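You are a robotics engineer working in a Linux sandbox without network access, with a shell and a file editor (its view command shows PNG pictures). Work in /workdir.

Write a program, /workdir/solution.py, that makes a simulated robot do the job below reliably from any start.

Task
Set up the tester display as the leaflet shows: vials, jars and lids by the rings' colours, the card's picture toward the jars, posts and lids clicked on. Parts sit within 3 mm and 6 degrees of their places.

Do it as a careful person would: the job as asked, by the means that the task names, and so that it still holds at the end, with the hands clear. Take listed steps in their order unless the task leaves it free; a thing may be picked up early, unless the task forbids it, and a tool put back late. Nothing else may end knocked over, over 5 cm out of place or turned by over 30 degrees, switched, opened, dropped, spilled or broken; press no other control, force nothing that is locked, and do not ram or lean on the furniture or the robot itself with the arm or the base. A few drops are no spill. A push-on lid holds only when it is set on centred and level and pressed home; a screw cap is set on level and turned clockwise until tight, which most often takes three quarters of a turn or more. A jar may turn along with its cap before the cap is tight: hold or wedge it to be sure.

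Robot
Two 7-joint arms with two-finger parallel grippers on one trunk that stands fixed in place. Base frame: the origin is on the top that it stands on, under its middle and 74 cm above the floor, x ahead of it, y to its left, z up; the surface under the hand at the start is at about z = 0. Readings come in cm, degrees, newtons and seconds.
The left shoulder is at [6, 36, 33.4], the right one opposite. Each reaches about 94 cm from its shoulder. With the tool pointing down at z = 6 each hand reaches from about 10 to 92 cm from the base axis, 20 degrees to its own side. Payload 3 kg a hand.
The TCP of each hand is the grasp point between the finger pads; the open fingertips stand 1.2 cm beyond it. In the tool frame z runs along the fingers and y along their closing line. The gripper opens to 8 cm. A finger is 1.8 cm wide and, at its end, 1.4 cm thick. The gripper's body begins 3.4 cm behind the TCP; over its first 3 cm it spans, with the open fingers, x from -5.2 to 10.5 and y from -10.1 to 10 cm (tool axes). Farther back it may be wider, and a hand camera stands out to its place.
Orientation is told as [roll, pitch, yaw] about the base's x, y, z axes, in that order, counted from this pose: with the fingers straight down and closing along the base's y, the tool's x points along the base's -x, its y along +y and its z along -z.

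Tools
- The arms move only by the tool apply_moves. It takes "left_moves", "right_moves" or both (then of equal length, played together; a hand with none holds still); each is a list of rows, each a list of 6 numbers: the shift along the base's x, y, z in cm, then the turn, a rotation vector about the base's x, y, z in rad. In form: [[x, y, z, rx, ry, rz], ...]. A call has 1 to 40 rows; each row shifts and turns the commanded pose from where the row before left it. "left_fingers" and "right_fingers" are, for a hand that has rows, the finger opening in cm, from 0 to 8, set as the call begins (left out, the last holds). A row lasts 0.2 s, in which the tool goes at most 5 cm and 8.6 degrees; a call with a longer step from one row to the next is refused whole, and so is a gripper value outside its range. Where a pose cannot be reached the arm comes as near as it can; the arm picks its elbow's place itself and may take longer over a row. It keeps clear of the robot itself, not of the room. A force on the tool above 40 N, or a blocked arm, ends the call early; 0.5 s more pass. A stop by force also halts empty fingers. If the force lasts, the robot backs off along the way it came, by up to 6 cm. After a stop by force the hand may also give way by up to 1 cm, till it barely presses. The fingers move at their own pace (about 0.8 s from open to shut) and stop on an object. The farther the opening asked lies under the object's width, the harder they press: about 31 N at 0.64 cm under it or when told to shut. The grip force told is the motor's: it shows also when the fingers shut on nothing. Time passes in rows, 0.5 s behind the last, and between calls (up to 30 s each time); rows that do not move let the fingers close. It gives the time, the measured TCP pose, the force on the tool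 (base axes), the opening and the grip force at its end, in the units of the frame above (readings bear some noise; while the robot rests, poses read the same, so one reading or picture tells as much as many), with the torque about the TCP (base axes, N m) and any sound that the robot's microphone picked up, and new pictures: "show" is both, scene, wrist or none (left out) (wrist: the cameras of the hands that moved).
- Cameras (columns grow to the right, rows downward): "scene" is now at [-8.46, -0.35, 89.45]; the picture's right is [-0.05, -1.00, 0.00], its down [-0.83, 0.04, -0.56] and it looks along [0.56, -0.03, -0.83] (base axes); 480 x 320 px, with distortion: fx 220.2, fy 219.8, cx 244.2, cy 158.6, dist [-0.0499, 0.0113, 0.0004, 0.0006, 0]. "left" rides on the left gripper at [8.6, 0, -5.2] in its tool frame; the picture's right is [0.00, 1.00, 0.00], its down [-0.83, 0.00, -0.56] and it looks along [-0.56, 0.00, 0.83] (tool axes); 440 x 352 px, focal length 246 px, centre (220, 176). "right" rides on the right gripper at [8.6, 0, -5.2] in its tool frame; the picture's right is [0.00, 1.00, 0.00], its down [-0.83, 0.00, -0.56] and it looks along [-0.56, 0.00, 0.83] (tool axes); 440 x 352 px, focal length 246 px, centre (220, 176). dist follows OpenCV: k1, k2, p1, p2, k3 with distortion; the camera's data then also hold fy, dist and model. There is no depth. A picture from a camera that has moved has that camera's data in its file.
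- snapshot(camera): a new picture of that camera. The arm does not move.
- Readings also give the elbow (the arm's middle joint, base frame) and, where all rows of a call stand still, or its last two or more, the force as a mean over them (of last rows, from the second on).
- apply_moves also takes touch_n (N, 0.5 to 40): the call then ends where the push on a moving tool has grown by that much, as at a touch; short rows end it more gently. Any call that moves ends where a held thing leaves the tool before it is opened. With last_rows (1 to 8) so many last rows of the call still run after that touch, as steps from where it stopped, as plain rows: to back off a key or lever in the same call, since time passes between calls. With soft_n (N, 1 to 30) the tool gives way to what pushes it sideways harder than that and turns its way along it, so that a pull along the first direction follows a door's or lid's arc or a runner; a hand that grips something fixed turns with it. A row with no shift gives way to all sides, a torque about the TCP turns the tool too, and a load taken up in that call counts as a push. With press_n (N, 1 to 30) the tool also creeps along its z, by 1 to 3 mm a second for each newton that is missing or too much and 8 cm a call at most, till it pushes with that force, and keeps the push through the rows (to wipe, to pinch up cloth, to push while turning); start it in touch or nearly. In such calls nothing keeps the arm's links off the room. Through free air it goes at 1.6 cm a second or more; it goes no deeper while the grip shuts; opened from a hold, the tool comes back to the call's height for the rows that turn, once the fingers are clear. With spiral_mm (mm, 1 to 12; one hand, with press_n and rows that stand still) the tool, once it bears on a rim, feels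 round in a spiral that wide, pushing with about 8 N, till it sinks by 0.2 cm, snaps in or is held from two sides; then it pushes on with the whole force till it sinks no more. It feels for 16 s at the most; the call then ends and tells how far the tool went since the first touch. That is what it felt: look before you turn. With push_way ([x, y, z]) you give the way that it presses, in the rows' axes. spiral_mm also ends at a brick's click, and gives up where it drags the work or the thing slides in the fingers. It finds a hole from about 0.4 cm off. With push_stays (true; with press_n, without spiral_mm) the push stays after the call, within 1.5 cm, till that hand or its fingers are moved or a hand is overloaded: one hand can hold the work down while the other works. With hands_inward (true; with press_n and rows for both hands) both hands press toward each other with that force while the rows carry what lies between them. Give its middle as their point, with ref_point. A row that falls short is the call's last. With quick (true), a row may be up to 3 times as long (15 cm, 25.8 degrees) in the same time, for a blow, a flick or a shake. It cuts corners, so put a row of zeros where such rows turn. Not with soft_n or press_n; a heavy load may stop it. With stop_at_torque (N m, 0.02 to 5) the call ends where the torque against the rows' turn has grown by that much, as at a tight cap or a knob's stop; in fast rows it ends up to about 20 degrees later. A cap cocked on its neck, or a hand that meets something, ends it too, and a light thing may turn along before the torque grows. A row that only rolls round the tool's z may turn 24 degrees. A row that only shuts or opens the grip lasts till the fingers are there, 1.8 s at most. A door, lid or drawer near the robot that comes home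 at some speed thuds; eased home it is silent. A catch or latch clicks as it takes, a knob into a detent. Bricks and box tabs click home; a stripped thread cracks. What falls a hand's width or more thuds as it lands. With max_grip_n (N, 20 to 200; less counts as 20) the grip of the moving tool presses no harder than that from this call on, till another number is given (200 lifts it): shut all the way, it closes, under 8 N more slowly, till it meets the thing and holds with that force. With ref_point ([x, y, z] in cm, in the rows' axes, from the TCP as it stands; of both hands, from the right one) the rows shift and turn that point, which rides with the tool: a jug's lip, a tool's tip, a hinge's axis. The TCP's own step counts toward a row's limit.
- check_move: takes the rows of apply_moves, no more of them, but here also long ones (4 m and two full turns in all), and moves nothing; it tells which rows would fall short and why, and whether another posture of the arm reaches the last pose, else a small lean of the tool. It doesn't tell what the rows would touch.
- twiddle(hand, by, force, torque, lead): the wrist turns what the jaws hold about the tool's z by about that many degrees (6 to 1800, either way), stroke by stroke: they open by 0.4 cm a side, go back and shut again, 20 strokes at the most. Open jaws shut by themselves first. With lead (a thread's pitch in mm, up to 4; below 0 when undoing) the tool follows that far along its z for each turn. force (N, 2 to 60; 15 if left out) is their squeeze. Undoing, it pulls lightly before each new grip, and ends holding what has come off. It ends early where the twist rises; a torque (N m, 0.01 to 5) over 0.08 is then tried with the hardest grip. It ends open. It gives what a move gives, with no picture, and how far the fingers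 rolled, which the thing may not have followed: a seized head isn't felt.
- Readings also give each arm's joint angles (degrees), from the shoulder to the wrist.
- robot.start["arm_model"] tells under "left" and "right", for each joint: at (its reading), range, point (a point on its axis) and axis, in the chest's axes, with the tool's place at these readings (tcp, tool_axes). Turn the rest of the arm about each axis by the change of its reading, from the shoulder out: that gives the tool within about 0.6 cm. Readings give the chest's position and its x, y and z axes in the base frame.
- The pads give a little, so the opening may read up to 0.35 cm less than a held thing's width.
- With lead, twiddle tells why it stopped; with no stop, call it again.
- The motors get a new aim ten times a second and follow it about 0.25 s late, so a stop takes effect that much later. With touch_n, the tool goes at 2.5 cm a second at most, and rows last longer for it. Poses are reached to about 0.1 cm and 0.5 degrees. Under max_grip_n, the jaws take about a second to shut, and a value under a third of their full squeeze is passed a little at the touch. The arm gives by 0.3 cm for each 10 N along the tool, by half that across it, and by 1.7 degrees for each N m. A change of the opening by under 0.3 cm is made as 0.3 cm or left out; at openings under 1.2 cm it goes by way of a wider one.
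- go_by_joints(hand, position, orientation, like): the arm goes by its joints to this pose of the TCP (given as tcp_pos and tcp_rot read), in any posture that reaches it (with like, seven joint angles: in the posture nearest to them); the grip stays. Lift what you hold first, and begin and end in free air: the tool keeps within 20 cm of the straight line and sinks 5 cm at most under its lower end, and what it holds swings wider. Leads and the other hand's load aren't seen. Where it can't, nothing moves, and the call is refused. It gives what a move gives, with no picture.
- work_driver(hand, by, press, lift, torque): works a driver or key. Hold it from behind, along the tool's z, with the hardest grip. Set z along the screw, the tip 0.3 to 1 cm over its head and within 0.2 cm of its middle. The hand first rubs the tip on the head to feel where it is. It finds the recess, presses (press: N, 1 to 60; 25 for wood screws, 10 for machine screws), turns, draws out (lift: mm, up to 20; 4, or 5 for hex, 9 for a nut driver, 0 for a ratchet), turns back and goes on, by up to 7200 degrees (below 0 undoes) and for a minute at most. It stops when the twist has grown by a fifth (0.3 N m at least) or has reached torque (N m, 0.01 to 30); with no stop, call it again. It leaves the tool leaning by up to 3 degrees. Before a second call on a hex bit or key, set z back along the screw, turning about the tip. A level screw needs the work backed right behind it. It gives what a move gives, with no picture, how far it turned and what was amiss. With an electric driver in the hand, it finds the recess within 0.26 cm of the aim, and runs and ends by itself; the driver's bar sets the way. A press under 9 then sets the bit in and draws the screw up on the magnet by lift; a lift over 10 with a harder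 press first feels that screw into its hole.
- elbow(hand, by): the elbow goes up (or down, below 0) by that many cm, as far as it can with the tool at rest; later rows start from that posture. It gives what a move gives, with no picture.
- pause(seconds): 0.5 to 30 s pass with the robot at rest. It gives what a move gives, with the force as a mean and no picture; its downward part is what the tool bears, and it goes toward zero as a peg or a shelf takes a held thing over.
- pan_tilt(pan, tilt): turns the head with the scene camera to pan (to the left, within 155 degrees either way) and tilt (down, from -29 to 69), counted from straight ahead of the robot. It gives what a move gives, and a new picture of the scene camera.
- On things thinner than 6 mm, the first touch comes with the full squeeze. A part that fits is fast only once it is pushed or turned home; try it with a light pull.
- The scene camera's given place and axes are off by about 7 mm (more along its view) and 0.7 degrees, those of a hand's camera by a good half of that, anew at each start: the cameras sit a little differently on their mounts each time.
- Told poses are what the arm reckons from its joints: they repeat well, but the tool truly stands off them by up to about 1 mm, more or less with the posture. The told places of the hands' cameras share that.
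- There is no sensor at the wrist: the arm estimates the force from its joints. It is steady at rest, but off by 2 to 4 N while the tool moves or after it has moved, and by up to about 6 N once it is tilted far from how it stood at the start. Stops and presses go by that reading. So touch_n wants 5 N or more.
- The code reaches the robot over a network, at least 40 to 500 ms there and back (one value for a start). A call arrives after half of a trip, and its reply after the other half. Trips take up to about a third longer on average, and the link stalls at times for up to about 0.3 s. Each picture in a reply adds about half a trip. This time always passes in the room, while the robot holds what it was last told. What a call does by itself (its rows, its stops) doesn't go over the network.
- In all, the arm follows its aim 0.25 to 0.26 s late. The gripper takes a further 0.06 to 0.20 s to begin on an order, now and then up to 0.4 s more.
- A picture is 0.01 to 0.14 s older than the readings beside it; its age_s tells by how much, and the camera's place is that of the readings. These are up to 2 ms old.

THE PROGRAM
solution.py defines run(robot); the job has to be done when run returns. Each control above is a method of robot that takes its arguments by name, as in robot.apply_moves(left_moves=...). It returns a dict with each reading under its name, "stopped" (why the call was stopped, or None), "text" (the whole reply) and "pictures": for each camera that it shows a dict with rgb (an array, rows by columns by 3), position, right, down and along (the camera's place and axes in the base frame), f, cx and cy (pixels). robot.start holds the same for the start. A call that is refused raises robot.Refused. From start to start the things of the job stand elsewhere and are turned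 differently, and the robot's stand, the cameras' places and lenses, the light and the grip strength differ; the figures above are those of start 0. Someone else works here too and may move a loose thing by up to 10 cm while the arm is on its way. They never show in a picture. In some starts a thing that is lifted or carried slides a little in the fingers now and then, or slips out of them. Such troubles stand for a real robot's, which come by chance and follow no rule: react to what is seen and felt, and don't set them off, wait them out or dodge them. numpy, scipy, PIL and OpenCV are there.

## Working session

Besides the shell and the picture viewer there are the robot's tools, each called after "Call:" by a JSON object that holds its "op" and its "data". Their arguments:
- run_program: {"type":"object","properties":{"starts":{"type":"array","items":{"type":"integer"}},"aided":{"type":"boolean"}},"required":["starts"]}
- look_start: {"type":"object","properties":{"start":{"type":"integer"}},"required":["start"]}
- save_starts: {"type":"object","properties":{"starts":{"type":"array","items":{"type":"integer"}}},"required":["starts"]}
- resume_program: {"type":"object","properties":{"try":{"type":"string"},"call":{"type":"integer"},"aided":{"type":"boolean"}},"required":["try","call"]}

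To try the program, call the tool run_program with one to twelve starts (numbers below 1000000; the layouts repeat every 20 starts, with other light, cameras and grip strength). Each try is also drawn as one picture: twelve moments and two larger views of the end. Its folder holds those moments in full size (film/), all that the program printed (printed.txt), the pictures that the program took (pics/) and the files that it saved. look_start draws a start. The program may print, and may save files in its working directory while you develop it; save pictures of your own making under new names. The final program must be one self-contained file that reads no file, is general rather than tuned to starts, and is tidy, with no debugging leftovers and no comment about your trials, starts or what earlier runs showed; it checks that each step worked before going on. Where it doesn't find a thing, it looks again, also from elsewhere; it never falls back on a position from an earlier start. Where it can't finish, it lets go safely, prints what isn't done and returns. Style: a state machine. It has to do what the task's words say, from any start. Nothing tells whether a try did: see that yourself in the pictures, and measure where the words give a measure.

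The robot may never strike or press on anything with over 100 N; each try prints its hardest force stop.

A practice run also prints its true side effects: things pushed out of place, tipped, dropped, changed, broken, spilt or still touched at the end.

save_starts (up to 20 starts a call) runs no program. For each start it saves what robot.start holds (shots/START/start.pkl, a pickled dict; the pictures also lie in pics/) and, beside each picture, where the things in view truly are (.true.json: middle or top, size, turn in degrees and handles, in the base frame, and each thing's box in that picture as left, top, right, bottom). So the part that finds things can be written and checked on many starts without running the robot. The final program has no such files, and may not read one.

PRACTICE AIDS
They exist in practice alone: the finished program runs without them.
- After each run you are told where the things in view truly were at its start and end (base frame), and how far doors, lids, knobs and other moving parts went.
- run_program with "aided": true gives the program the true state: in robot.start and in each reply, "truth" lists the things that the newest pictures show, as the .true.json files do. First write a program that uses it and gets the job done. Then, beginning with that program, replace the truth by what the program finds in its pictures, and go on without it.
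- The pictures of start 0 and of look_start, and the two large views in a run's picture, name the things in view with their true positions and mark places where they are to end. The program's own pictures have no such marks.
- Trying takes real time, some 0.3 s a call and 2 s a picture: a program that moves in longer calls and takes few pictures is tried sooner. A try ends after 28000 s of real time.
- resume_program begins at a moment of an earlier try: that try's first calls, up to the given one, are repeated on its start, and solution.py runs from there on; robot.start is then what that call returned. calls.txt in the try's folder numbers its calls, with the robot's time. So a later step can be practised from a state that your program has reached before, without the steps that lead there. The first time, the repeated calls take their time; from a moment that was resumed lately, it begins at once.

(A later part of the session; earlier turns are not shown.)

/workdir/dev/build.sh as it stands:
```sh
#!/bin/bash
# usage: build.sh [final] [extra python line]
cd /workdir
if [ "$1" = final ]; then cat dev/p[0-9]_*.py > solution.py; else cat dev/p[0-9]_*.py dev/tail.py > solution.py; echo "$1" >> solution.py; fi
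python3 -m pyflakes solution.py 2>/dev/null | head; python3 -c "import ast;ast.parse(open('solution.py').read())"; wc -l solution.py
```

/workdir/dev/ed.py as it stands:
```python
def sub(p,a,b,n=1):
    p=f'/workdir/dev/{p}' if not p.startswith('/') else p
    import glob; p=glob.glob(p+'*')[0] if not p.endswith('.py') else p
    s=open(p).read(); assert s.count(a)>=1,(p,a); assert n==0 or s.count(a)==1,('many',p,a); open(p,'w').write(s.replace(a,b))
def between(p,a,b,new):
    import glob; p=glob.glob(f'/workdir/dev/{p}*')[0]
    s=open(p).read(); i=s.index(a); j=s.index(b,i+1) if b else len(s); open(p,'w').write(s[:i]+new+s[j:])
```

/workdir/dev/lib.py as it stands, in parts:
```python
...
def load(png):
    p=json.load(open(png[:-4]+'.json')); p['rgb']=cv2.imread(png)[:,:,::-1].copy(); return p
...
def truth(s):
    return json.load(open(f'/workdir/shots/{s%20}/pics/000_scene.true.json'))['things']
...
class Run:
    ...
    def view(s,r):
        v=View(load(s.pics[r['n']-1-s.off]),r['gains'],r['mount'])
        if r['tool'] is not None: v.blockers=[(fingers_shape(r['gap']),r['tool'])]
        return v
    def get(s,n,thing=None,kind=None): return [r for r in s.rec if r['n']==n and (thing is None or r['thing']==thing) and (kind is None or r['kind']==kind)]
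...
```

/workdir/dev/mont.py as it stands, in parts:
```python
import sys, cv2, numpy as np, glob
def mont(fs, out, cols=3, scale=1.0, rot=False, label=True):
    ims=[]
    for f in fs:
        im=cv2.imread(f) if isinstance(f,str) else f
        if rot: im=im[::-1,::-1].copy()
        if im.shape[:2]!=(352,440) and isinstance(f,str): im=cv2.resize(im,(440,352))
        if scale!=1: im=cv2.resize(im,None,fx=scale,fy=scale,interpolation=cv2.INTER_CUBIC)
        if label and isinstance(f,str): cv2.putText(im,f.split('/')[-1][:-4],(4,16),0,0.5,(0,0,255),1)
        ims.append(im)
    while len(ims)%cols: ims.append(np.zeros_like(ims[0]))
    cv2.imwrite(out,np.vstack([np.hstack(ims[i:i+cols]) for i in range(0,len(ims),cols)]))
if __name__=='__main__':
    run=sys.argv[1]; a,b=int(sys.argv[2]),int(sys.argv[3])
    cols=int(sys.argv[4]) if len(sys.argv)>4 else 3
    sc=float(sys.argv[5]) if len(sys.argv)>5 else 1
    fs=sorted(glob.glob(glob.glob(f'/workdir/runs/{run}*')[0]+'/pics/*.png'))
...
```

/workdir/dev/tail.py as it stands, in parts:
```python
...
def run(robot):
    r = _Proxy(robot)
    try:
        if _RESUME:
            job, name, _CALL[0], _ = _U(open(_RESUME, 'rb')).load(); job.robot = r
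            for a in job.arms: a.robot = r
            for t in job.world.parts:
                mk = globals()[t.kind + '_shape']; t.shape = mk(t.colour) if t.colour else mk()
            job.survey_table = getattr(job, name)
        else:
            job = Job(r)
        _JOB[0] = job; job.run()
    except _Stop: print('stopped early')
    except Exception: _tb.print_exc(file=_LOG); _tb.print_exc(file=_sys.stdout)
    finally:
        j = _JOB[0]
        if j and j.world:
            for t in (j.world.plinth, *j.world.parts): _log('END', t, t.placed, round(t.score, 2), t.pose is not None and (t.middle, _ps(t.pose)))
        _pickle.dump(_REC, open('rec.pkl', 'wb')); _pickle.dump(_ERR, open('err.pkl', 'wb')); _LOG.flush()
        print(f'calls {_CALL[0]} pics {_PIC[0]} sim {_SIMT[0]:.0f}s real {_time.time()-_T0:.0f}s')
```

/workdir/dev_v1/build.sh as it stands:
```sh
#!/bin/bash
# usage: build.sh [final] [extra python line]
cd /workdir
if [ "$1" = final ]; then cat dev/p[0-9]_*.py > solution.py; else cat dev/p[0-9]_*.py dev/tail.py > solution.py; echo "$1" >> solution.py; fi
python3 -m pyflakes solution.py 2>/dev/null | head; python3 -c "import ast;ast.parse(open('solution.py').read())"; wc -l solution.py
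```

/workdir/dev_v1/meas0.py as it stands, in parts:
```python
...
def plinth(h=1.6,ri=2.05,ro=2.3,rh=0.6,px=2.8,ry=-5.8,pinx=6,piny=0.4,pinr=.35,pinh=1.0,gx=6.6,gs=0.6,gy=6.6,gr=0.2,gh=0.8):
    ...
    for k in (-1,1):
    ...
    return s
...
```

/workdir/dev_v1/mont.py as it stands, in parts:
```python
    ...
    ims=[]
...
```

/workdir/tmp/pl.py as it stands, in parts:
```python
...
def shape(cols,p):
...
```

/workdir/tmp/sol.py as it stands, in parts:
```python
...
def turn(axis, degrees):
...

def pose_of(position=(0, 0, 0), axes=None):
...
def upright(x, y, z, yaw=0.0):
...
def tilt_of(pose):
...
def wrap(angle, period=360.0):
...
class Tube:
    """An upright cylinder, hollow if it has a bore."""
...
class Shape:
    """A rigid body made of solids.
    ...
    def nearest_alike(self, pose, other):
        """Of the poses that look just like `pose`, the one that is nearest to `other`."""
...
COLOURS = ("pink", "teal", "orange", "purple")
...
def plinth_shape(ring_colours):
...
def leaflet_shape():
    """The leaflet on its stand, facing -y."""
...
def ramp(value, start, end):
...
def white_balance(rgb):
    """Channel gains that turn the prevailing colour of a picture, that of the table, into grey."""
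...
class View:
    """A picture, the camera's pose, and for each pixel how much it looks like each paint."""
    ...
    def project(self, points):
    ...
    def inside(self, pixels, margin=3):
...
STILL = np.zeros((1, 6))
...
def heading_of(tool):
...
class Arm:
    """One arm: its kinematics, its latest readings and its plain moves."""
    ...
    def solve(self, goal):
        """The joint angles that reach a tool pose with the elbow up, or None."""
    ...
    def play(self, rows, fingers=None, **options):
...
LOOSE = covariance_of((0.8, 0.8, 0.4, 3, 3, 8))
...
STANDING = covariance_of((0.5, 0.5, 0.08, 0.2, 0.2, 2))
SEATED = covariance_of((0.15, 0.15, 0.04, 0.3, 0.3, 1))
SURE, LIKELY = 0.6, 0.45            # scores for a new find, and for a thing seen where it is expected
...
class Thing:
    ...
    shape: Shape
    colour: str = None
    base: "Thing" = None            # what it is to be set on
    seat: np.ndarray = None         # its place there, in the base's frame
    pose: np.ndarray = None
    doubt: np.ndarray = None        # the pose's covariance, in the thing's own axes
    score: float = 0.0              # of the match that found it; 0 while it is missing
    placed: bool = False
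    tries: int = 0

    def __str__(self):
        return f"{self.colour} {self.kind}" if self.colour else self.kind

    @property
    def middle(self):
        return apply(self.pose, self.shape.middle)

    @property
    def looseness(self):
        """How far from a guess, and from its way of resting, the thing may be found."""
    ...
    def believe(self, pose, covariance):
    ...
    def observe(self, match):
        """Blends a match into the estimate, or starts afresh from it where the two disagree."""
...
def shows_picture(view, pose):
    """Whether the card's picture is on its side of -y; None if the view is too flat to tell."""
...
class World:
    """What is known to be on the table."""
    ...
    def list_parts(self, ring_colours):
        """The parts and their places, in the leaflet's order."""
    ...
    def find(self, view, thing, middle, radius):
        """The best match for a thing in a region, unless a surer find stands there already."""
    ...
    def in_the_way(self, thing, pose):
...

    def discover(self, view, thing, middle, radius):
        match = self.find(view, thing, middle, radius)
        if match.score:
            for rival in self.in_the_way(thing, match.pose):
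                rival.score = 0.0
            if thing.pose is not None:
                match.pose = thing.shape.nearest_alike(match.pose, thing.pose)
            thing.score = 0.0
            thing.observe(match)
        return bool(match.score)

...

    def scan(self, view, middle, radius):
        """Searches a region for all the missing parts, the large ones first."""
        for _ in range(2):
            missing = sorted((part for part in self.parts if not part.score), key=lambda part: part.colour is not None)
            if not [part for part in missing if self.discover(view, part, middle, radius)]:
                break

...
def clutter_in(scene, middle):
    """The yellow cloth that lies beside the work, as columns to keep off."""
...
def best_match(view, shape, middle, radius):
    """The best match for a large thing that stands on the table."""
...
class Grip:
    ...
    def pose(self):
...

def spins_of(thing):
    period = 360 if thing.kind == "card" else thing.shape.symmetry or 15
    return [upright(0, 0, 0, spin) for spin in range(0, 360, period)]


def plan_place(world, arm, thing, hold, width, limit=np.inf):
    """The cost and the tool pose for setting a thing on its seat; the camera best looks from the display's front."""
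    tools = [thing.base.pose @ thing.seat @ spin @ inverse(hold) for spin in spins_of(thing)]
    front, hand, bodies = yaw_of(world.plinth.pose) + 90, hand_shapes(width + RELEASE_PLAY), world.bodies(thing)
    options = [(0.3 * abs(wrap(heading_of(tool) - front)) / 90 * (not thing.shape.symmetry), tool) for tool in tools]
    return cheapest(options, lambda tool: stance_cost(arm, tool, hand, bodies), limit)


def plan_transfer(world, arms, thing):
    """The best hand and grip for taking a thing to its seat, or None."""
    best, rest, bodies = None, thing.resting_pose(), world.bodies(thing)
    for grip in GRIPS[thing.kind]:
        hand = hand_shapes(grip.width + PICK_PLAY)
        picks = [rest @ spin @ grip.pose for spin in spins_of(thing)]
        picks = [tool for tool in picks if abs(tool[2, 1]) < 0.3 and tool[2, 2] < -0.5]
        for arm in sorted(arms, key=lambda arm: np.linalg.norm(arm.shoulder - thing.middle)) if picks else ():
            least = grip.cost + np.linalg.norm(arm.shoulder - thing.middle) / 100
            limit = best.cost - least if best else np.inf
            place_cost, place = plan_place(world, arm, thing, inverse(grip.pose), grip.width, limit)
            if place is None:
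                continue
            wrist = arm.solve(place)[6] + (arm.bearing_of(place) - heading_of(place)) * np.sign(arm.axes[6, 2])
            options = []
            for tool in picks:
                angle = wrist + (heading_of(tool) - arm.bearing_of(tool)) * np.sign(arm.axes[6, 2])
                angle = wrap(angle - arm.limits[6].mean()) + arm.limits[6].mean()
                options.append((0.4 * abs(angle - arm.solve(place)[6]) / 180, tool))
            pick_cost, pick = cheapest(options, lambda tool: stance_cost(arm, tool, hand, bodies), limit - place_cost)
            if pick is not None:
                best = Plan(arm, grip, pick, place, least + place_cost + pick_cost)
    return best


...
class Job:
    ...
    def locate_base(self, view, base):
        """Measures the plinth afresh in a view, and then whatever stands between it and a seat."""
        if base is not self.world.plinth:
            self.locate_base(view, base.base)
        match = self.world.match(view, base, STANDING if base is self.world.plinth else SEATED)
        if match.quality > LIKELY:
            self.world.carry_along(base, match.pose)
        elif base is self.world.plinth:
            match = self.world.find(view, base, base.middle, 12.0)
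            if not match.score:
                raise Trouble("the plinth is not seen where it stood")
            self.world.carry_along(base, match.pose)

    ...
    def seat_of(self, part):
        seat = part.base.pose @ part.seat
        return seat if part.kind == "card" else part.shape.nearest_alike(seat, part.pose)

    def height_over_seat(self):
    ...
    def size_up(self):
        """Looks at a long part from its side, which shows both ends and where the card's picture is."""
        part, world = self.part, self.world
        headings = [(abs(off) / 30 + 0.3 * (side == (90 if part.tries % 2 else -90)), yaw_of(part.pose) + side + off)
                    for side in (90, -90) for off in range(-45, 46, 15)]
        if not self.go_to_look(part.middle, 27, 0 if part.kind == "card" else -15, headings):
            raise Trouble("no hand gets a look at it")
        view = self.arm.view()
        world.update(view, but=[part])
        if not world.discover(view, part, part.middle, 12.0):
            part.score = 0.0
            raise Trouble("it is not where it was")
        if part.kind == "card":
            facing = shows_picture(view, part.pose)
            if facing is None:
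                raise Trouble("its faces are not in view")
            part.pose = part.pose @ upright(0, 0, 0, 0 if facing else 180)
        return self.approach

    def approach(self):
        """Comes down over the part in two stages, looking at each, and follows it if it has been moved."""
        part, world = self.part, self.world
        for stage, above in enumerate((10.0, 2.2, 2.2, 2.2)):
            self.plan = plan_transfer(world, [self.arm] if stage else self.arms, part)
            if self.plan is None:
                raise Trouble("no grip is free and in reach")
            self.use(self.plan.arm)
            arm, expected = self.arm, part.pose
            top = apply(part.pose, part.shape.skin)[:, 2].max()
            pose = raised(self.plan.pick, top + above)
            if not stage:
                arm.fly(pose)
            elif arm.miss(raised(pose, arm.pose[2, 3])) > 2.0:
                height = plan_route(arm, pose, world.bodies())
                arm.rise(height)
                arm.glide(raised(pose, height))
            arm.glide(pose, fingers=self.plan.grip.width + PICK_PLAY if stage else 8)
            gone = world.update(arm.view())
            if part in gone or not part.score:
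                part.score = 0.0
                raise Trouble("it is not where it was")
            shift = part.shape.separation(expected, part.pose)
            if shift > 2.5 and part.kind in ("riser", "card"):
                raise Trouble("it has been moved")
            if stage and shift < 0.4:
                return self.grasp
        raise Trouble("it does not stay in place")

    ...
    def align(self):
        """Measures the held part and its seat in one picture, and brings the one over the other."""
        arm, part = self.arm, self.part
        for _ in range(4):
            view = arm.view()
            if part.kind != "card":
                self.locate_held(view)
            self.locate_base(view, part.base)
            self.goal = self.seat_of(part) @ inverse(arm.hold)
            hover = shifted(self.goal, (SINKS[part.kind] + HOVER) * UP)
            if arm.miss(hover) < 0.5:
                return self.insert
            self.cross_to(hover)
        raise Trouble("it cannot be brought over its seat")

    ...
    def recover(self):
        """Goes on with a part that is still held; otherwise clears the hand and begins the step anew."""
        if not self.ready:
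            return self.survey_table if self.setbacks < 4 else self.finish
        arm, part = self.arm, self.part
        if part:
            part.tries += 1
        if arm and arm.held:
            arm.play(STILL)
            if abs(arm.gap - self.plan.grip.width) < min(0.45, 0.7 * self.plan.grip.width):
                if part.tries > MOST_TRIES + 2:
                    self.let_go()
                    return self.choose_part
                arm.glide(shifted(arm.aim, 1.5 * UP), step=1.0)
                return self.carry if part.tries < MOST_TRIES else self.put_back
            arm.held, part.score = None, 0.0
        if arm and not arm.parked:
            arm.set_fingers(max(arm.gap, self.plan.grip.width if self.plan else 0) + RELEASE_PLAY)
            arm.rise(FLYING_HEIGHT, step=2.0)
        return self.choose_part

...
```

```bash
cd /workdir/dev; python3 - <<'EOF'
from ed import *
between('p5','    def discover(self','    def scan(self','''    def adopt(self, thing, match):
        """Takes a find as the thing's new pose; whatever was thought to stand there is missing."""
        for rival in self.in_the_way(thing, match.pose):
            rival.score = 0.0
        if thing.pose is not None:
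            match.pose = thing.shape.nearest_alike(match.pose, thing.pose)
        thing.score = 0.0
        thing.observe(match)

    def discover(self, view, thing, middle, radius):
        match = self.find(view, thing, middle, radius)
        if match.score:
            self.adopt(thing, match)
        return bool(match.score)

    def follow(self, view, thing, careful=False):
        """Brings a loose thing's pose up to date. False if the view should show it and does not."""
        edge_on = thing.kind == "card" and shows_picture(view, thing.pose) is None
        match = self.match(view, thing, SEATED if edge_on else None, quick=not careful)
        if match.in_view < 0.4 or (edge_on and match.quality > LIKELY):
            return True
        if match.quality < (0.8 if careful else LIKELY):
            found = self.find(view, thing, thing.middle, 12.0)
            if found.quality > match.quality + 0.1:
                self.adopt(thing, found)
                return True
        if match.quality > LIKELY:
            thing.observe(match)
        return match.quality > LIKELY

    def update(self, view, but=None):
        """Follows the loose parts near the camera."""
        for part in self.parts:
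            if (part.score and not part.placed and part is not but and np.linalg.norm(part.middle - view.eye) < 48
                    and view.inside(view.project(part.middle))):
                self.follow(view, part)

''')
sub('p7',"world.update(view, but=[part])","world.update(view, but=part)")
sub('p7','''            gone = world.update(arm.view())
            if part in gone or not part.score:
''','''            view = arm.view()
            world.update(view, but=part)
            if not part.score or not world.follow(view, part, careful=True):
''')
sub('p6','''    period = 360 if thing.kind == "card" else thing.shape.symmetry or 15
    return [upright(0, 0, 0, spin) for spin in range(0, 360, period)]''','''    return [upright(0, 0, 0, spin) for spin in range(0, 360, thing.shape.symmetry or 15)]''')
sub('p7','''        seat = part.base.pose @ part.seat
        return seat if part.kind == "card" else part.shape.nearest_alike(seat, part.pose)
''','''        return part.shape.nearest_alike(part.base.pose @ part.seat, part.pose)
''')
EOF
ls /workdir/tmp/*.py; python3 - <<'EOF'
from lib import *
print(truth(2)[:1]); print([t for t in truth(2) if t['tilt']>45]); print([t['name'] for t in truth(2)])
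print(json.load(open('/workdir/shots/2/pics/000_scene.true.json')).keys())
EOF
```

```text
/workdir/tmp/g.py
/workdir/tmp/pl.py
/workdir/tmp/sol.py
/workdir/tmp/t1.py
/workdir/tmp/v.py
[{'name': 'display plinth', 'centre': [51.3, 3.3, 1.3], 'size': [24.4, 17.6, 2.6], 'yaw': -107.0, 'tilt': 0, 'foot_top_z': [0.0, 2.6], 'box': [221, 140, 275, 179]}]
[{'name': 'teal serum vial', 'centre': [66.7, -33.4, 1.1], 'size': [2.2, 2.2, 6.3], 'yaw': -91.0, 'tilt': 90, 'foot_top_z': [-0.2, 2.4], 'box': [311, 135, 316, 145]}]
['display plinth', 'display riser', 'header card', 'pink serum vial', 'pink cream jar', 'teal serum vial', 'teal cream jar', 'orange serum vial', 'orange cream jar', 'purple serum vial', 'purple cream jar', 'card post', 'card post', 'pink jar lid', 'teal jar lid', 'orange jar lid']
dict_keys(['time_s', 'things'])
```

```bash
cd /workdir/dev; head -c 1500 /workdir/tmp/g.py; echo; echo ----; grep -h "plan teal vial" /workdir/runs/013_start2/log.txt | head -3 | cut -c1-200; python3 - <<'EOF'
from lib import *
for s in range(20):
    T={}
    for f in glob.glob(f'/workdir/shots/{s}/pics/*.true.json'):
        for t in json.load(open(f))['things']: T[(t['name'],tuple(t['centre']))]=t
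    print(s,len(T),[(t['name'][:12],t['centre'],t['yaw'],t['tilt']) for t in T.values() if t['tilt']>3 or 'plinth' in t['name']])
R=Run('013_start2'); r=[r for r in R.rec if r['thing']=='teal vial' and r['q']>.6][-1]; print(r['pose'])
R=Run('012_start0'); r=[r for r in R.rec if r['thing']=='orange vial' and r['q']>.6][0]; print(r['pose'])
EOF
```

```text
import sys; sys.path.insert(0,'/workdir/dev')
from lib import *
import sol
for run in ('011','012'):
  R=Run(run)
  for idx,name in (((1,2,3,4),'L'),((5,6,7,8),'R')):
    pics=[load(R.pics[i]) for i in idx]
    gains=white_balance(np.hstack([p['rgb'] for p in pics]))
    for gamma in (1,1.5,2,2.5):
        views=[View(p,gains) for p in pics]
        for v,p in zip(views,pics): v.linear=(p['rgb'].astype(np.float32)/255)**gamma
        sh=plinth_shape(COLOURS); sh.solids[0]=Box('white',both_ways(12.2),both_ways(8.8),(0,1.4))
        mount=np.eye(4)
        for it in range(2):
            views=[View(p,gains,mount) for p in pics]
            for v,p in zip(views,pics): v.linear=(p['rgb'].astype(np.float32)/255)**gamma
            ms=[fit(v,sh,upright(55.2,-2.2,0,-70),covariance_of((1,1,1,1.5,1.5,3)),reaches=(9,6,4,3,2,1.5,1.5)) for v in views]
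            mount,pose=calibrate(views,ms)
        res=np.array([twist_between(m.pose, v.pose @ inverse(v.told @ mount) @ pose) * [1, 1, 1, 57.3, 57.3, 57.3] for v,m in zip(views,ms)])
        print(run,name,gamma,mount[:3,3],np.degrees(Rotation.from_matrix(mount[:3,:3]).as_rotvec()),ps(pose),np.array([m.quality for m in ms]),np.sqrt((res**2).mean(0)))

----
[150   262s r 276]   plan teal vial (63.39,-33.17,1.33) y178.9 t91.7 None 0.9s
[169   295s r 312]   plan teal vial (63.39,-33.12,1.29) y178.9 t91.6 None 1.0s
[187   322s r 344]   plan teal vial (63.42,-33.11,1.27) y174.5 t91.7 None 1.0s
0 16 [('display plin', [55.2, -2.2, 1.3], -70.0, 0), ('orange serum', [67.3, -22.2, 1.1], 96.0, 90)]
1 16 [('display plin', [53.6, -4.3, 1.3], 157.0, 0)]
2 16 [('display plin', [51.3, 3.3, 1.3], -107.0, 0), ('teal serum v', [66.7, -33.4, 1.1], -91.0, 90)]
3 16 [('display plin', [54.0, -6.2, 1.3], 177.0, 0)]
4 16 [('display plin', [54.3, -6.2, 1.3], 170.0, 0), ('teal cream j', [64.5, 21.8, 1.9], -22.0, 12), ('purple serum', [66.6, -43.5, 1.1], -90.0, 90)]
5 16 [('display plin', [49.4, 10.5, 1.3], 176.0, 0), ('display rise', [65.5, -15.6, 2.4], -100.0, 5)]
6 16 [('display plin', [55.5, 8.9, 1.3], 166.0, 0)]
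7 16 [('display plin', [52.7, 0.0, 1.3], -167.0, 0)]
8 16 [('display plin', [45.0, -1.8, 1.3], 88.0, 0), ('pink serum v', [66.8, -30.1, 1.1], -88.0, 90)]
9 16 [('display plin', [51.3, 8.3, 1.3], 87.0, 0), ('pink cream j', [64.1, 26.1, 1.9], -37.0, 14), ('teal serum v', [59.1, -39.0, 1.1], 3.0, 90)]
10 16 [('display plin', [56.3, -2.3, 1.3], -85.0, 0)]
11 16 [('display plin', [52.1, -6.9, 1.3], 151.0, 0)]
12 16 [('display plin', [51.7, -0.9, 1.3], 151.0, 0)]
13 16 [('display plin', [57.3, 1.4, 1.3], 11.0, 0), ('teal serum v', [56.2, -48.5, 1.1], 2.0, 90)]
14 16 [('display plin', [52.1, -2.0, 1.3], 82.0, 0)]
15 16 [('display plin', [53.3, 8.8, 1.3], 157.0, 0), ('display rise', [65.4, -24.8, 2.4], 98.0, 6)]
16 16 [('display plin', [51.3, -2.7, 1.3], 171.0, 0), ('display rise', [66.5, -33.7, 2.3], 97.0, 8)]
17 16 [('display plin', [55.1, 8.3, 1.3], -8.0, 0), ('teal serum v', [61.9, -43.3, 1.1], 3.0, 90)]
18 16 [('display plin', [47.1, 5.9, 1.3], -48.0, 0)]
19 16 [('display plin', [53.3, -7.2, 1.3], 154.0, 0), ('teal serum v', [66.8, -50.2, 1.1], -95.0, 90)]
[[ -0.07   0.     1.    63.44]
 [  0.01   1.    -0.   -33.14]
 [ -1.     0.01  -0.07   1.01]
 [  0.     0.     0.     1.  ]]
[[ -0.02  -0.12   0.99  64.25]
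 [ -0.01   0.99   0.12 -22.62]
 [ -1.    -0.01  -0.02   0.93]
 [  0.     0.     0.     1.  ]]
```

```bash
cd /workdir/dev; cat > sim_plan.py <<'EOF'
from lib import *
import sol
class FakeRobot:
    def __init__(s,st): s.start=st
def world_of(s,flipv=0):
    st=pickle.load(open(f'/workdir/shots/{s}/start.pkl','rb'))
    rb=FakeRobot(st); arms=[Arm(rb,n) for n in ('left','right')]
    T={}
    for f in glob.glob(f'/workdir/shots/{s}/pics/*.true.json'):
        for t in json.load(open(f))['things']: T[(t['name'],tuple(t['centre']))]=t
    T=list(T.values())
    pic=st['pictures']['scene']; rgb=np.asarray(pic['rgb'])
    scene=View(pic, white_balance(rgb[len(rgb) // 3:, rgb.shape[1] // 4:-rgb.shape[1] // 4]))
    P=[t for t in T if 'plinth' in t['name']][0]
    stand=best_match(scene,leaflet_shape(),(25,0),45)
    fx=[(Shape([Tube("white", 11.0, (0, 15)), Tube("white", 8.5, (15, 42))]), upright(*a.shoulder[:2], 0)) for a in arms]+clutter_in(scene,P['centre'][:2])
    if stand.score>.5: fx.append((leaflet_shape(),stand.pose))
    W=World(fx); W.plinth.pose=upright(*P['centre'][:2],0,P['yaw']); W.plinth.score=1; W.list_parts(COLOURS)
    for p in W.parts:
        c=[t for t in T if {'post':'card post','riser':'riser','card':'header'}.get(p.kind) and {'post':'card post','riser':'riser','card':'header'}[p.kind] in t['name'] or p.colour and t['name'].startswith(p.colour) and t['name'].endswith(p.kind)]
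        if not c: p.tries=99; continue
        t=c[0]; T.remove(t)
        R=turn('z',t['yaw'])
        if t['tilt']>45:
            a=t['yaw']+90
            if abs(wrap(a))>100 or (abs(wrap(a))>80 and (wrap(a)>0)!=bool(flipv)): a+=180
            R=turn('z',a)@turn('y',90)
        p.believe(pose_of(np.array(t['centre'])-R@p.shape.middle,R),LOOSE); p.score=1
    return W,arms,scene,stand
if __name__=='__main__':
  for s in map(int,sys.argv[1:]):
    W,arms,scene,stand=world_of(s); out=[]; t0=time.time()
    for kind in ('post','riser','card','vial','jar','lid'):
        due=[p for p in W.parts if p.kind==kind and p.score]
        while due:
            pl=[(plan_transfer(W,arms,p),p) for p in due]
            ok=[(q.cost-100*(tilt_of(p.pose)>45),i) for i,(q,p) in enumerate(pl) if q]
            i=min(ok)[1] if ok else 0; q,p=pl[i]; due.remove(p)
            out.append(f"{kind[0]}{q.arm.name[0].upper()}{q.cost:.1f}" if q else f"[{p} NONE {p.middle.round()} t{tilt_of(p.pose):.0f}]")
            p.placed=True; p.pose=p.base.pose@p.seat
    print(s,f'st{stand.score:.2f}',' '.join(out),f'{time.time()-t0:.0f}s',flush=True)
EOF
(python3 sim_plan.py 0 1 2 3 4 5 6 7 8 9 > /tmp/a.txt 2>&1 & python3 sim_plan.py 10 11 12 13 14 15 16 17 18 19 > /tmp/b.txt 2>&1; wait); cat /tmp/a.txt /tmp/b.txt
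```

```text
0 st0.94 pL0.7 pL1.1 rR0.7 cL2.0 vR2.9 vR0.8 vR0.9 vR0.9 jL2.1 jL2.2 jL2.3 jL2.3 lR1.9 lR2.1 lL2.1 13s
1 st0.94 pL0.7 pL1.2 rR0.6 cL0.9 vR0.8 vR1.4 vR1.7 vR1.9 jL2.1 jL2.2 jL2.3 jL2.4 lL1.9 lR2.0 lR2.2 17s
2 st0.94 pL0.6 pL1.1 rR2.6 cL1.4 vR0.7 vR0.8 vR1.0 [teal vial NONE [ 67. -33.   1.] t90] jL2.1 jL2.1 jL2.3 jL2.4 lR2.0 lL2.1 lR2.3 17s
3 st0.95 pL0.7 pR1.1 rR0.8 cL1.0 vL1.1 vR1.2 vR1.4 vR3.5 jL2.1 jL2.2 jL2.3 jL2.4 lL1.9 lR2.2 lL2.2 19s
4 st0.95 pL0.7 pR1.1 rR0.7 cL1.4 vR2.7 vR1.0 vL1.8 vR2.8 jL2.1 jL2.3 jL2.3 jL2.4 lL1.9 lL2.1 lR2.1 21s
5 st0.93 pL0.6 pL1.0 rR2.0 cL0.9 vL0.9 vR0.9 vL1.3 vL1.3 jL2.1 jL2.2 jL2.3 jL2.4 lL2.0 lR2.2 lL2.6 17s
6 st0.96 pL0.7 pL1.1 rR2.3 cL0.8 vL0.9 vR0.9 vL1.1 vR1.9 jL2.1 jL2.2 jL2.3 jL2.3 lL1.9 lR2.1 lL2.6 18s
7 st0.93 pL0.6 pL1.1 rR2.7 cL1.0 vR0.9 vL1.1 vL1.3 vR2.1 jL2.1 jL2.2 jL2.3 jL2.3 lL2.0 lR2.1 lR2.3 19s
8 st0.96 pL0.6 pR1.1 rR2.2 cL0.8 vR2.4 vR0.8 vR0.9 vR1.0 jL2.1 jL2.2 jL2.3 jL2.3 lL1.8 lR2.0 lR2.0 14s
9 st0.94 pL0.7 pL1.0 rR2.2 cL1.2 vR2.1 vR0.8 vR0.9 vR1.0 jL2.1 jL2.1 jL2.3 jL2.4 lL1.8 lR2.1 lL2.5 15s
10 st0.94 pL0.6 pL1.1 rR2.6 cL2.1 vR0.7 vR0.8 vR1.0 vR1.0 jL2.1 jL2.3 jL2.3 jL2.4 lL2.0 lR2.0 lR2.0 13s
11 st0.96 pL0.7 pR1.0 rR2.5 cL1.2 vR0.9 vR1.1 vR1.5 vR1.7 jL2.1 jL2.3 jL2.3 jL2.3 lL1.8 lR2.0 lR2.1 16s
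12 st0.94 pL0.7 pL1.2 rR0.7 cL0.9 vR0.9 vL1.0 vR1.3 vR1.5 jL2.1 jL2.2 jL2.3 jL2.3 lL1.9 lR2.0 lR2.1 16s
13 st0.92 pL0.7 pL1.1 rR2.4 cL1.1 vR1.9 vR0.7 vR0.9 vR0.9 jR2.3 jL2.3 jL2.5 jL3.8 lR1.9 lL2.1 lR2.1 15s
14 st0.93 pL0.6 pL1.1 rR2.2 cL0.9 vR0.7 vR0.7 vR0.9 vR1.1 jL2.1 jL2.2 jL2.3 jL2.4 lL1.8 lR2.0 lR2.0 14s
15 st0.93 pL0.7 pL1.1 rR2.2 cL0.8 vL0.9 vL1.0 vL1.1 vR1.4 jL2.1 jL2.2 jL2.3 jL2.3 lL1.9 lR2.1 lR2.6 18s
16 st0.93 pL0.7 pR1.1 rR2.3 cL0.9 vL1.0 vR1.2 vR1.9 vL2.2 jL2.1 jL2.1 jL2.3 jL2.4 lL1.9 lR2.1 lR2.2 21s
17 st0.92 pL0.7 pL1.2 rR1.9 cL1.1 vR1.9 vR0.8 vR0.8 vR1.0 jL2.3 jL2.7 jL2.7 jL2.8 lR2.0 lR2.1 lR2.3 16s
18 st0.98 pR1.3 pR1.9 rR0.9 cR0.9 vR0.8 vR0.8 vR1.1 vR1.2 jR2.2 jR2.3 jR2.4 jR2.5 lR1.8 lR1.8 lR1.9 17s
19 st0.94 pL0.7 pR1.0 rR2.5 cL1.2 vR2.9 vR1.0 vR1.4 vR1.6 jL2.1 jL2.2 jL2.3 jL2.4 lL1.8 lR2.0 lR2.1 18s
```

```bash
cd /workdir/dev; python3 - <<'EOF'
from ed import *
sub('p5','''    tries: int = 0

''','''    tries: int = 0
    shunned: tuple = ()             # tool poses at which a step with it went wrong

''')
sub('p6','''def spins_of(thing):''','''def shyness(thing, tool):
    """The cost of going about a step in the same way as when it went wrong."""
    return sum(1.5 * ramp(abs(wrap(heading_of(tool) - heading_of(old))), 60, 10)
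               for old in thing.shunned if np.linalg.norm((tool - old)[:2, 3]) < 12)


def spins_of(thing):''')
sub('p6',"* (not thing.shape.symmetry), tool) for tool in tools]","* (not thing.shape.symmetry) + shyness(thing, tool), tool)\n               for tool in tools]")
sub('p6',"options.append((0.4 * abs(angle - arm.solve(place)[6]) / 180, tool))","options.append((0.4 * abs(angle - arm.solve(place)[6]) / 180 + shyness(thing, tool), tool))")
sub('p7','''            part.tries += 1
        if arm and arm.held:
            arm.play(STILL)''','''            part.tries += 1
            part.shunned += (arm.pose,) if arm else ()
        if arm and arm.held:
            arm.play(STILL)''')
sub('p7',"match = self.world.match(view, base, STANDING if base is self.world.plinth else SEATED)","match = self.world.match(view, base, None if base is self.world.plinth else SEATED)")
sub('/workdir/dev/tail.py',"            job.survey_table = getattr(job, name)","            job.world.plinth.shape = plinth_shape([p.colour for p in job.world.parts if p.kind == 'jar'])\n            job.survey_table = getattr(job, name)")
EOF
grep -n "== choose_part" /workdir/runs/013_start3/log.txt | tail -7; ls /workdir/runs/013_start3/state_* | tail -12 | xargs -n1 basename | tr '\n' ' '
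```

```text
622:[315   535s r 585] == choose_part pink lid 
639:[321   551s r 600] == choose_part purple lid 
646:[324   554s r 602] == choose_part pink lid 
663:[330   568s r 616] == choose_part purple lid 
670:[333   571s r 619] == choose_part pink lid 
687:[339   585s r 632] == choose_part purple lid 
694:[342   587s r 634] == choose_part pink lid 
state_0312.pkl state_0315.pkl state_0319.pkl state_0321.pkl state_0324.pkl state_0328.pkl state_0330.pkl state_0333.pkl state_0337.pkl state_0339.pkl state_0342.pkl state_0346.pkl 
```

```bash
cd /workdir; grep -n "== " runs/013_start3/log.txt | tail -32 | head -8; grep -n "^31[0-3]\|^ *31[0-3]" runs/013_start3/calls.txt | cut -c1-150; dev/build.sh "_RESUME='/workdir/runs/013_start3/state_0312.pkl'; _STOP = lambda job, name: job.setbacks > 8"
```

```text
559:[287   491s r 541] == verify orange jar h0.00 off [0. 0.]
563:[288   491s r 542] == choose_part orange jar 
565:[288   491s r 542] == approach pink jar 
576:[294   501s r 550] == grasp pink jar 
580:[297   506s r 555] == carry pink jar 
584:[300   509s r 559] == align pink jar 
588:[301   509s r 559] == insert pink jar 
591:[303   513s r 563] == release pink jar h0.05 off [ 0.09 -0.02]
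310:310 526.1 s snapshot
311:311 527.1 s apply_moves
312:312 530.0 s apply_moves
313:313 534.2 s go_by_joints
1778 solution.py
```

Call:
{"op": "resume_program", "data": {"try": "013_start3", "call": 312}}

```text
start 3: the program ran to its end; ended at 688 s after 99 calls; force stops 0; side effects: none; picture: runs/014_start3/film.png
truly, at the start (base frame, cm): display plinth middle [54.0, -6.2, 1.3], turned 177.0 degrees; display riser middle [49.1, -42.2, 2.6], turned 21.0 degrees; header card middle [35.8, -35.0, 4.8], turned 89.0 degrees; pink serum vial middle [65.7, -32.9, 3.2], turned 168.0 degrees; pink cream jar middle [58.8, 13.0, 2.2], turned 125.0 degrees; teal serum vial middle [67.4, -48.5, 3.2], turned 119.0 degrees; teal cream jar middle [67.2, 25.3, 1.6], turned -176.0 degrees; orange serum vial middle [54.2, -29.6, 3.8], turned 10.0 degrees; orange cream jar middle [51.4, 13.3, 2.2], turned -147.0 degrees; purple serum vial middle [66.1, -42.4, 3.2], turned -77.0 degrees; purple cream jar middle [52.0, 22.7, 2.2], turned 90.0 degrees; card post middle [41.0, 30.5, 4.6], turned 90.0 degrees; card post middle [52.0, 30.5, 4.6], turned 90.0 degrees; pink jar lid middle [38.0, 22.7, 1.3], turned 90.0 degrees; teal jar lid middle [38.0, 15.5, 1.3], turned 90.0 degrees; orange jar lid middle [45.0, 22.7, 1.3], turned 90.0 degrees
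truly, at the end (base frame, cm): display plinth middle [53.9, -6.3, 1.3], turned 176.0 degrees; display riser middle [53.8, -7.7, 3.4], turned 176.0 degrees; header card middle [53.5, -13.4, 11.9], turned 176.0 degrees; pink serum vial middle [62.4, -8.5, 7.4], turned -120.0 degrees; pink cream jar middle [62.9, -1.4, 3.0], turned 108.0 degrees; teal serum vial middle [51.3, -13.2, 2.5], turned 62.0 degrees; teal cream jar middle [57.2, -1.0, 3.0], turned 159.0 degrees; orange serum vial middle [50.8, -7.5, 7.4], turned -23.0 degrees; orange cream jar middle [51.4, -0.7, 3.0], turned -139.0 degrees; purple serum vial middle [45.0, -7.1, 7.4], turned -54.0 degrees; purple cream jar middle [45.6, -0.3, 3.0], turned 62.0 degrees; card post middle [46.4, -13.0, 5.5], turned 178.0 degrees; card post middle [60.4, -13.9, 5.4], turned -3.0 degrees; pink jar lid middle [62.9, -1.4, 4.5], turned 64.0 degrees; teal jar lid middle [57.2, -1.0, 4.5], turned 115.0 degrees; orange jar lid middle [51.4, -0.7, 4.5], turned 154.0 degrees
insert (purple lid): it stands on the rim of its seat
purple lid: set
orange lid: set
pink lid: set
teal lid: set
The display is set up.
calls 411 pics 19 sim 688s real 595s
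```

```bash
cd /workdir/dev; python3 mont.py 014_start3 0 20 5 0.9 /workdir/tmp/a.png; grep -v "match\|plan" /workdir/runs/014_start3/log.txt | sed -n 1,75p | cut -c1-215
```

```text
[312     0s r 426] == find_parts pink lid 
[313   536s r 429]     go_by l 0  [45.31, 14.15, 33.95] [0.2, 17.9, 149.9] F [0.1, 0.7, -0.5] g 7.96 J [29, -26, 0, 150, 1, 38, -182] ez 65.52  
[314   536s r 430]     apply l 2 {'left_fingers': 8.0} [45.22, 14.13, 29.71] [0.2, 17.9, 150.0] F [0.0, -0.3, 0.9] g 7.96 J [29, -22, 0, 153, 1, 31, -182] ez 65.8  
[315   536s r 430]     pic 1 left
[315   536s r 430]   find 1 purple lid q0.99 v1.00 (44.28,14.62,0.66) y-0.0 t0.4
[315   536s r 430] == choose_part pink lid 
[315   536s r 433] == approach purple lid 
[316   541s r 436]     apply l 2  [45.21, 14.12, 33.95] [0.2, 18.0, 150.0] F [-0.2, 0.5, -0.7] g 7.96 J [29, -26, 0, 150, 1, 38, -182] ez 65.39  
[317   546s r 439]     go_by l 0  [44.28, 14.64, 33.95] [-0.1, -8.0, -59.4] F [1.9, 0.2, -0.7] g 7.96 J [27, -23, 1, 143, 6, 53, -35] ez 65.71  
[318   548s r 440]     apply l 6 {'left_fingers': 8.0} [44.28, 14.63, 11.87] [-0.1, -8.0, -59.5] F [-0.7, 1.3, 0.8] g 7.96 J [28, 5, 2, 153, 15, 15, -44] ez 64.1  
[319   548s r 441]     pic 2 left
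[319   548s r 441]   find 2 purple lid q0.00 v0.00 
[320   549s r 442]     apply l 2 {'left_fingers': 5.06} [44.26, 14.64, 4.21] [-0.1, -8.0, -58.9] F [0.0, -0.5, 1.3] g 5.07 J [24, 20, 8, 150, 22, 3, -50] ez 60.29  
[321   549s r 442]     pic 3 left
[321   549s r 442] == grasp purple lid 
[322   551s r 444]     apply l 5 {'touch_n': 9} [44.26, 14.64, 2.09] [-0.1, -8.0, -58.9] F [0.3, 0.4, 1.0] g 5.07 J [22, 24, 10, 149, 23, 0, -51] ez 58.9  
[323   552s r 445]     apply l 1 {'left_fingers': 0.0} [44.27, 14.64, 2.1] [-0.1, -8.0, -58.9] F [0.5, 0.5, 0.6] g 3.67 J [22, 24, 10, 149, 23, 0, -51] ez 58.93  
[324   554s r 446]     apply l 4  [44.2, 14.63, 5.1] [-0.1, -8.0, -59.0] F [0.4, 0.7, -2.5] g 3.67 J [24, 18, 7, 151, 22, 4, -49] ez 60.91  
[324   554s r 446] == carry purple lid 
[325   555s r 447]     apply l 1  [44.27, 14.69, 7.94] [-0.1, -8.0, -58.9] F [-0.4, -0.1, -0.2] g 3.67 J [27, 12, 4, 152, 19, 9, -47] ez 62.5  
[326   556s r 449]     apply l 6  [45.5, -0.41, 8.02] [0.3, -7.5, -93.4] F [1.0, 1.2, -0.9] g 3.67 J [34, 23, 8, 133, 8, 20, -60] ez 59.4  
[327   557s r 450]     apply l 1  [45.48, -0.39, 6.97] [0.3, -7.6, -93.3] F [-0.2, 0.2, 0.9] g 3.67 J [34, 24, 8, 133, 8, 19, -60] ez 58.82  
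[327   557s r 450] == align purple lid 
[328   557s r 450]     pic 4 left
[328   557s r 450]   held purple lid q0.90 v0.92 meas [ 0.09 -0.01 -0.07 -0.05  1.4  -0.01] sd [0.11 0.06 0.09 0.77 0.77 0.94] used [ 0.03 -0.   -0.04 -0.01  0.29  0.  ]
[328   557s r 450] == insert purple lid 
[329   558s r 451]     apply l 1  [45.5, -0.48, 6.33] [0.1, -8.1, -93.3] F [-1.4, -0.2, -0.4] g 3.67 J [34, 25, 8, 132, 9, 18, -60] ez 58.41  
[330   560s r 453]     apply l 6 {'touch_n': 7.0} [45.49, -0.5, 5.98] [0.1, -8.1, -93.3] F [-0.2, 0.3, -1.5] g 3.67 J [34, 26, 9, 132, 9, 17, -60] ez 58.19 STOP stopped in row 4 (left hand): the force on the tool ch
[330   560s r 453] !! TROUBLE insert purple lid it stands on the rim of its seat
[330   560s r 453] == recover purple lid h0.73 off [ 0.01 -0.04]
[331   561s r 455]     apply l 1  [45.48, -0.5, 5.99] [0.1, -8.1, -93.3] F [0.1, 0.1, -1.3] g 3.67 J [34, 26, 9, 132, 9, 17, -60] ez 58.3  
[332   562s r 456]     apply l 2  [45.44, -0.54, 7.44] [0.1, -8.1, -93.3] F [0.2, 0.2, -2.3] g 3.67 J [33, 24, 9, 133, 9, 19, -60] ez 59.01  
[332   562s r 456] == carry purple lid 
[333   563s r 457]     apply l 1  [45.49, -0.46, 8.42] [0.3, -8.2, -93.3] F [-0.1, 0.9, -1.5] g 3.67 J [33, 22, 9, 133, 9, 20, -60] ez 59.57  
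[334   565s r 460]     apply l 8  [45.49, -0.42, 8.46] [0.5, -8.9, -33.7] F [-0.3, -0.4, -0.4] g 3.67 J [58, 22, -13, 135, 10, 15, 3] ez 59.62  
[335   566s r 460]     apply l 1  [45.42, -0.42, 6.95] [0.5, -9.0, -33.8] F [1.2, 0.4, 1.1] g 3.67 J [56, 24, -12, 135, 11, 13, 2] ez 58.79  
[335   566s r 460] == align purple lid 
[336   566s r 461]     pic 5 left
[336   566s r 461]   held purple lid q0.92 v0.94 meas [ 0.2  -0.04 -0.07  0.3   6.78 -0.07] sd [0.11 0.06 0.09 0.78 0.75 0.93] used [ 0.2  -0.04 -0.07  0.3   6.78 -0.07]
[337   567s r 462]     apply l 1  [45.48, -0.39, 7.98] [0.5, -8.9, -33.8] F [0.5, 0.1, -1.8] g 3.67 J [57, 23, -12, 135, 10, 14, 2] ez 59.31  
[338   568s r 463]     apply l 1  [45.61, -0.31, 7.98] [0.5, -15.5, -33.9] F [0.0, 0.2, -1.3] g 3.67 J [57, 23, -12, 139, 11, 4, 2] ez 59.29  
[339   569s r 464]     apply l 1  [45.55, -0.31, 6.94] [0.5, -15.3, -33.9] F [-0.1, 1.7, 0.7] g 3.67 J [56, 25, -11, 138, 12, 2, 2] ez 58.7  
[340   569s r 465]     pic 6 left
[340   569s r 465]   held purple lid q0.90 v0.92 meas [-0.07  0.01  0.01  0.   -0.63  0.01] sd [0.11 0.06 0.09 0.77 0.75 0.93] used [-0.03  0.    0.    0.   -0.31  0.  ]
[340   569s r 465] == insert purple lid 
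[341   570s r 466]     apply l 1  [45.61, -0.31, 6.37] [0.4, -14.9, -33.8] F [0.7, -0.6, -0.3] g 3.67 J [55, 26, -10, 138, 12, 3, 2] ez 58.41  
[342   572s r 469]     apply l 6 {'touch_n': 7.0} [45.6, -0.31, 5.48] [0.3, -15.0, -33.8] F [-0.7, 0.8, 2.0] g 3.67 J [54, 27, -9, 137, 12, 1, 1] ez 57.8 STOP stopped in row 6 (left hand): the force on the tool chan
[342   572s r 469] == press purple lid h0.21 off [-0.03  0.02]
[343   574s r 473]     apply l 7 {'press_n': 30, 'push_way': [0, 0, -1]} [45.67, -0.37, 5.16] [0.2, -15.5, -33.7] F [-7.1, 5.7, 31.7] g 3.67 J [53, 28, -8, 137, 12, 0, 1] ez 57.5  HEARD snap
[344   576s r 476]     apply l 4 {'press_n': 2, 'push_way': [0, 0, -1]} [45.62, -0.31, 5.19] [0.4, -15.1, -33.7] F [0.7, 1.1, 2.0] g 3.67 J [54, 28, -9, 137, 12, 1, 1] ez 57.58  
[344   576s r 476] == release purple lid h-0.08 off [-0.    0.02]
[345   577s r 477]     apply l 1 {'left_fingers': 4.359999999999999} [45.6, -0.27, 5.03] [0.4, -15.1, -33.7] F [-0.4, 1.1, -0.2] g 4.38 J [54, 28, -8, 137, 12, 1, 1] ez 57.5  
[346   578s r 478]     apply l 4  [45.56, -0.3, 11.82] [0.4, -15.1, -33.8] F [-0.9, 1.1, -1.8] g 4.38 J [61, 17, -16, 140, 8, 9, 5] ez 61.31  
[346   578s r 478] == verify purple lid h0.00 off [0. 0.]
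[347   578s r 478]     pic 7 left
[347   578s r 479] == choose_part purple lid 
[347   578s r 481] == approach orange lid 
[348   584s r 485]     apply l 6  [45.59, -0.22, 33.96] [0.4, -15.1, -33.7] F [1.2, 0.2, -0.9] g 4.38 J [64, -10, -21, 132, -9, 42, 16] ez 65.79  
[349   588s r 487]     go_by l 0  [44.93, 22.66, 33.96] [0.2, -8.0, -127.9] F [-0.4, 0.3, -1.1] g 4.38 J [17, -22, -1, 140, 8, 65, -115] ez 65.8  
[350   590s r 488]     apply l 6 {'left_fingers': 8.0} [44.86, 22.7, 12.0] [0.1, -8.0, -128.4] F [-1.2, 0.9, 0.2] g 7.98 J [19, 3, -1, 152, 16, 28, -125] ez 64.49  
[351   590s r 489]     pic 8 left
[352   591s r 490]     apply l 2 {'left_fingers': 5.06} [44.96, 22.63, 4.12] [0.1, -8.0, -128.3] F [0.7, 1.5, 1.0] g 5.08 J [17, 18, 3, 150, 24, 17, -132] ez 61.0  
[353   591s r 491]     pic 9 left
[353   591s r 491] == grasp orange lid 
[354   593s r 492]     apply l 5 {'touch_n': 9} [45.05, 22.72, 2.12] [0.1, -8.0, -128.3] F [0.7, 1.5, 1.0] g 5.08 J [16, 22, 4, 148, 26, 14, -134] ez 59.79  
[355   595s r 493]     apply l 1 {'left_fingers': 0.0} [45.02, 22.65, 2.13] [0.2, -8.0, -128.4] F [0.7, 1.5, 0.3] g 3.66 J [16, 22, 4, 148, 26, 14, -134] ez 59.79  
[356   596s r 495]     apply l 4  [44.95, 22.69, 5.17] [0.2, -7.9, -128.3] F [-0.8, 0.3, -1.4] g 3.66 J [17, 16, 2, 150, 23, 18, -131] ez 61.59  
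[356   596s r 495] == carry orange lid 
[357   598s r 496]     apply l 2  [44.97, 22.69, 8.94] [0.1, -7.9, -128.3] F [0.5, 0.7, -0.9] g 3.66 J [18, 9, 1, 152, 19, 24, -127] ez 63.41  
[358   600s r 499]     apply l 9  [51.34, -0.71, 8.91] [0.0, -8.0, -63.6] F [0.4, 1.2, -0.2] g 3.66 J [49, 27, -9, 125, 19, 23, -39] ez 58.0  
[359   601s r 500]     apply l 1  [51.35, -0.74, 6.89] [0.0, -8.0, -63.7] F [0.4, 0.9, 0.2] g 3.66 J [48, 29, -8, 124, 20, 20, -40] ez 56.9  
[359   601s r 500] == align orange lid 
[360   601s r 500]     pic 10 left
[360   601s r 501]   held orange lid q0.92 v0.92 meas [ 0.1  -0.03 -0.07 -0.06  0.59  0.03] sd [0.11 0.06 0.09 0.77 0.76 0.94] used [ 0.04 -0.01 -0.03 -0.01  0.12  0.  ]
[360   601s r 501] == insert orange lid 
```

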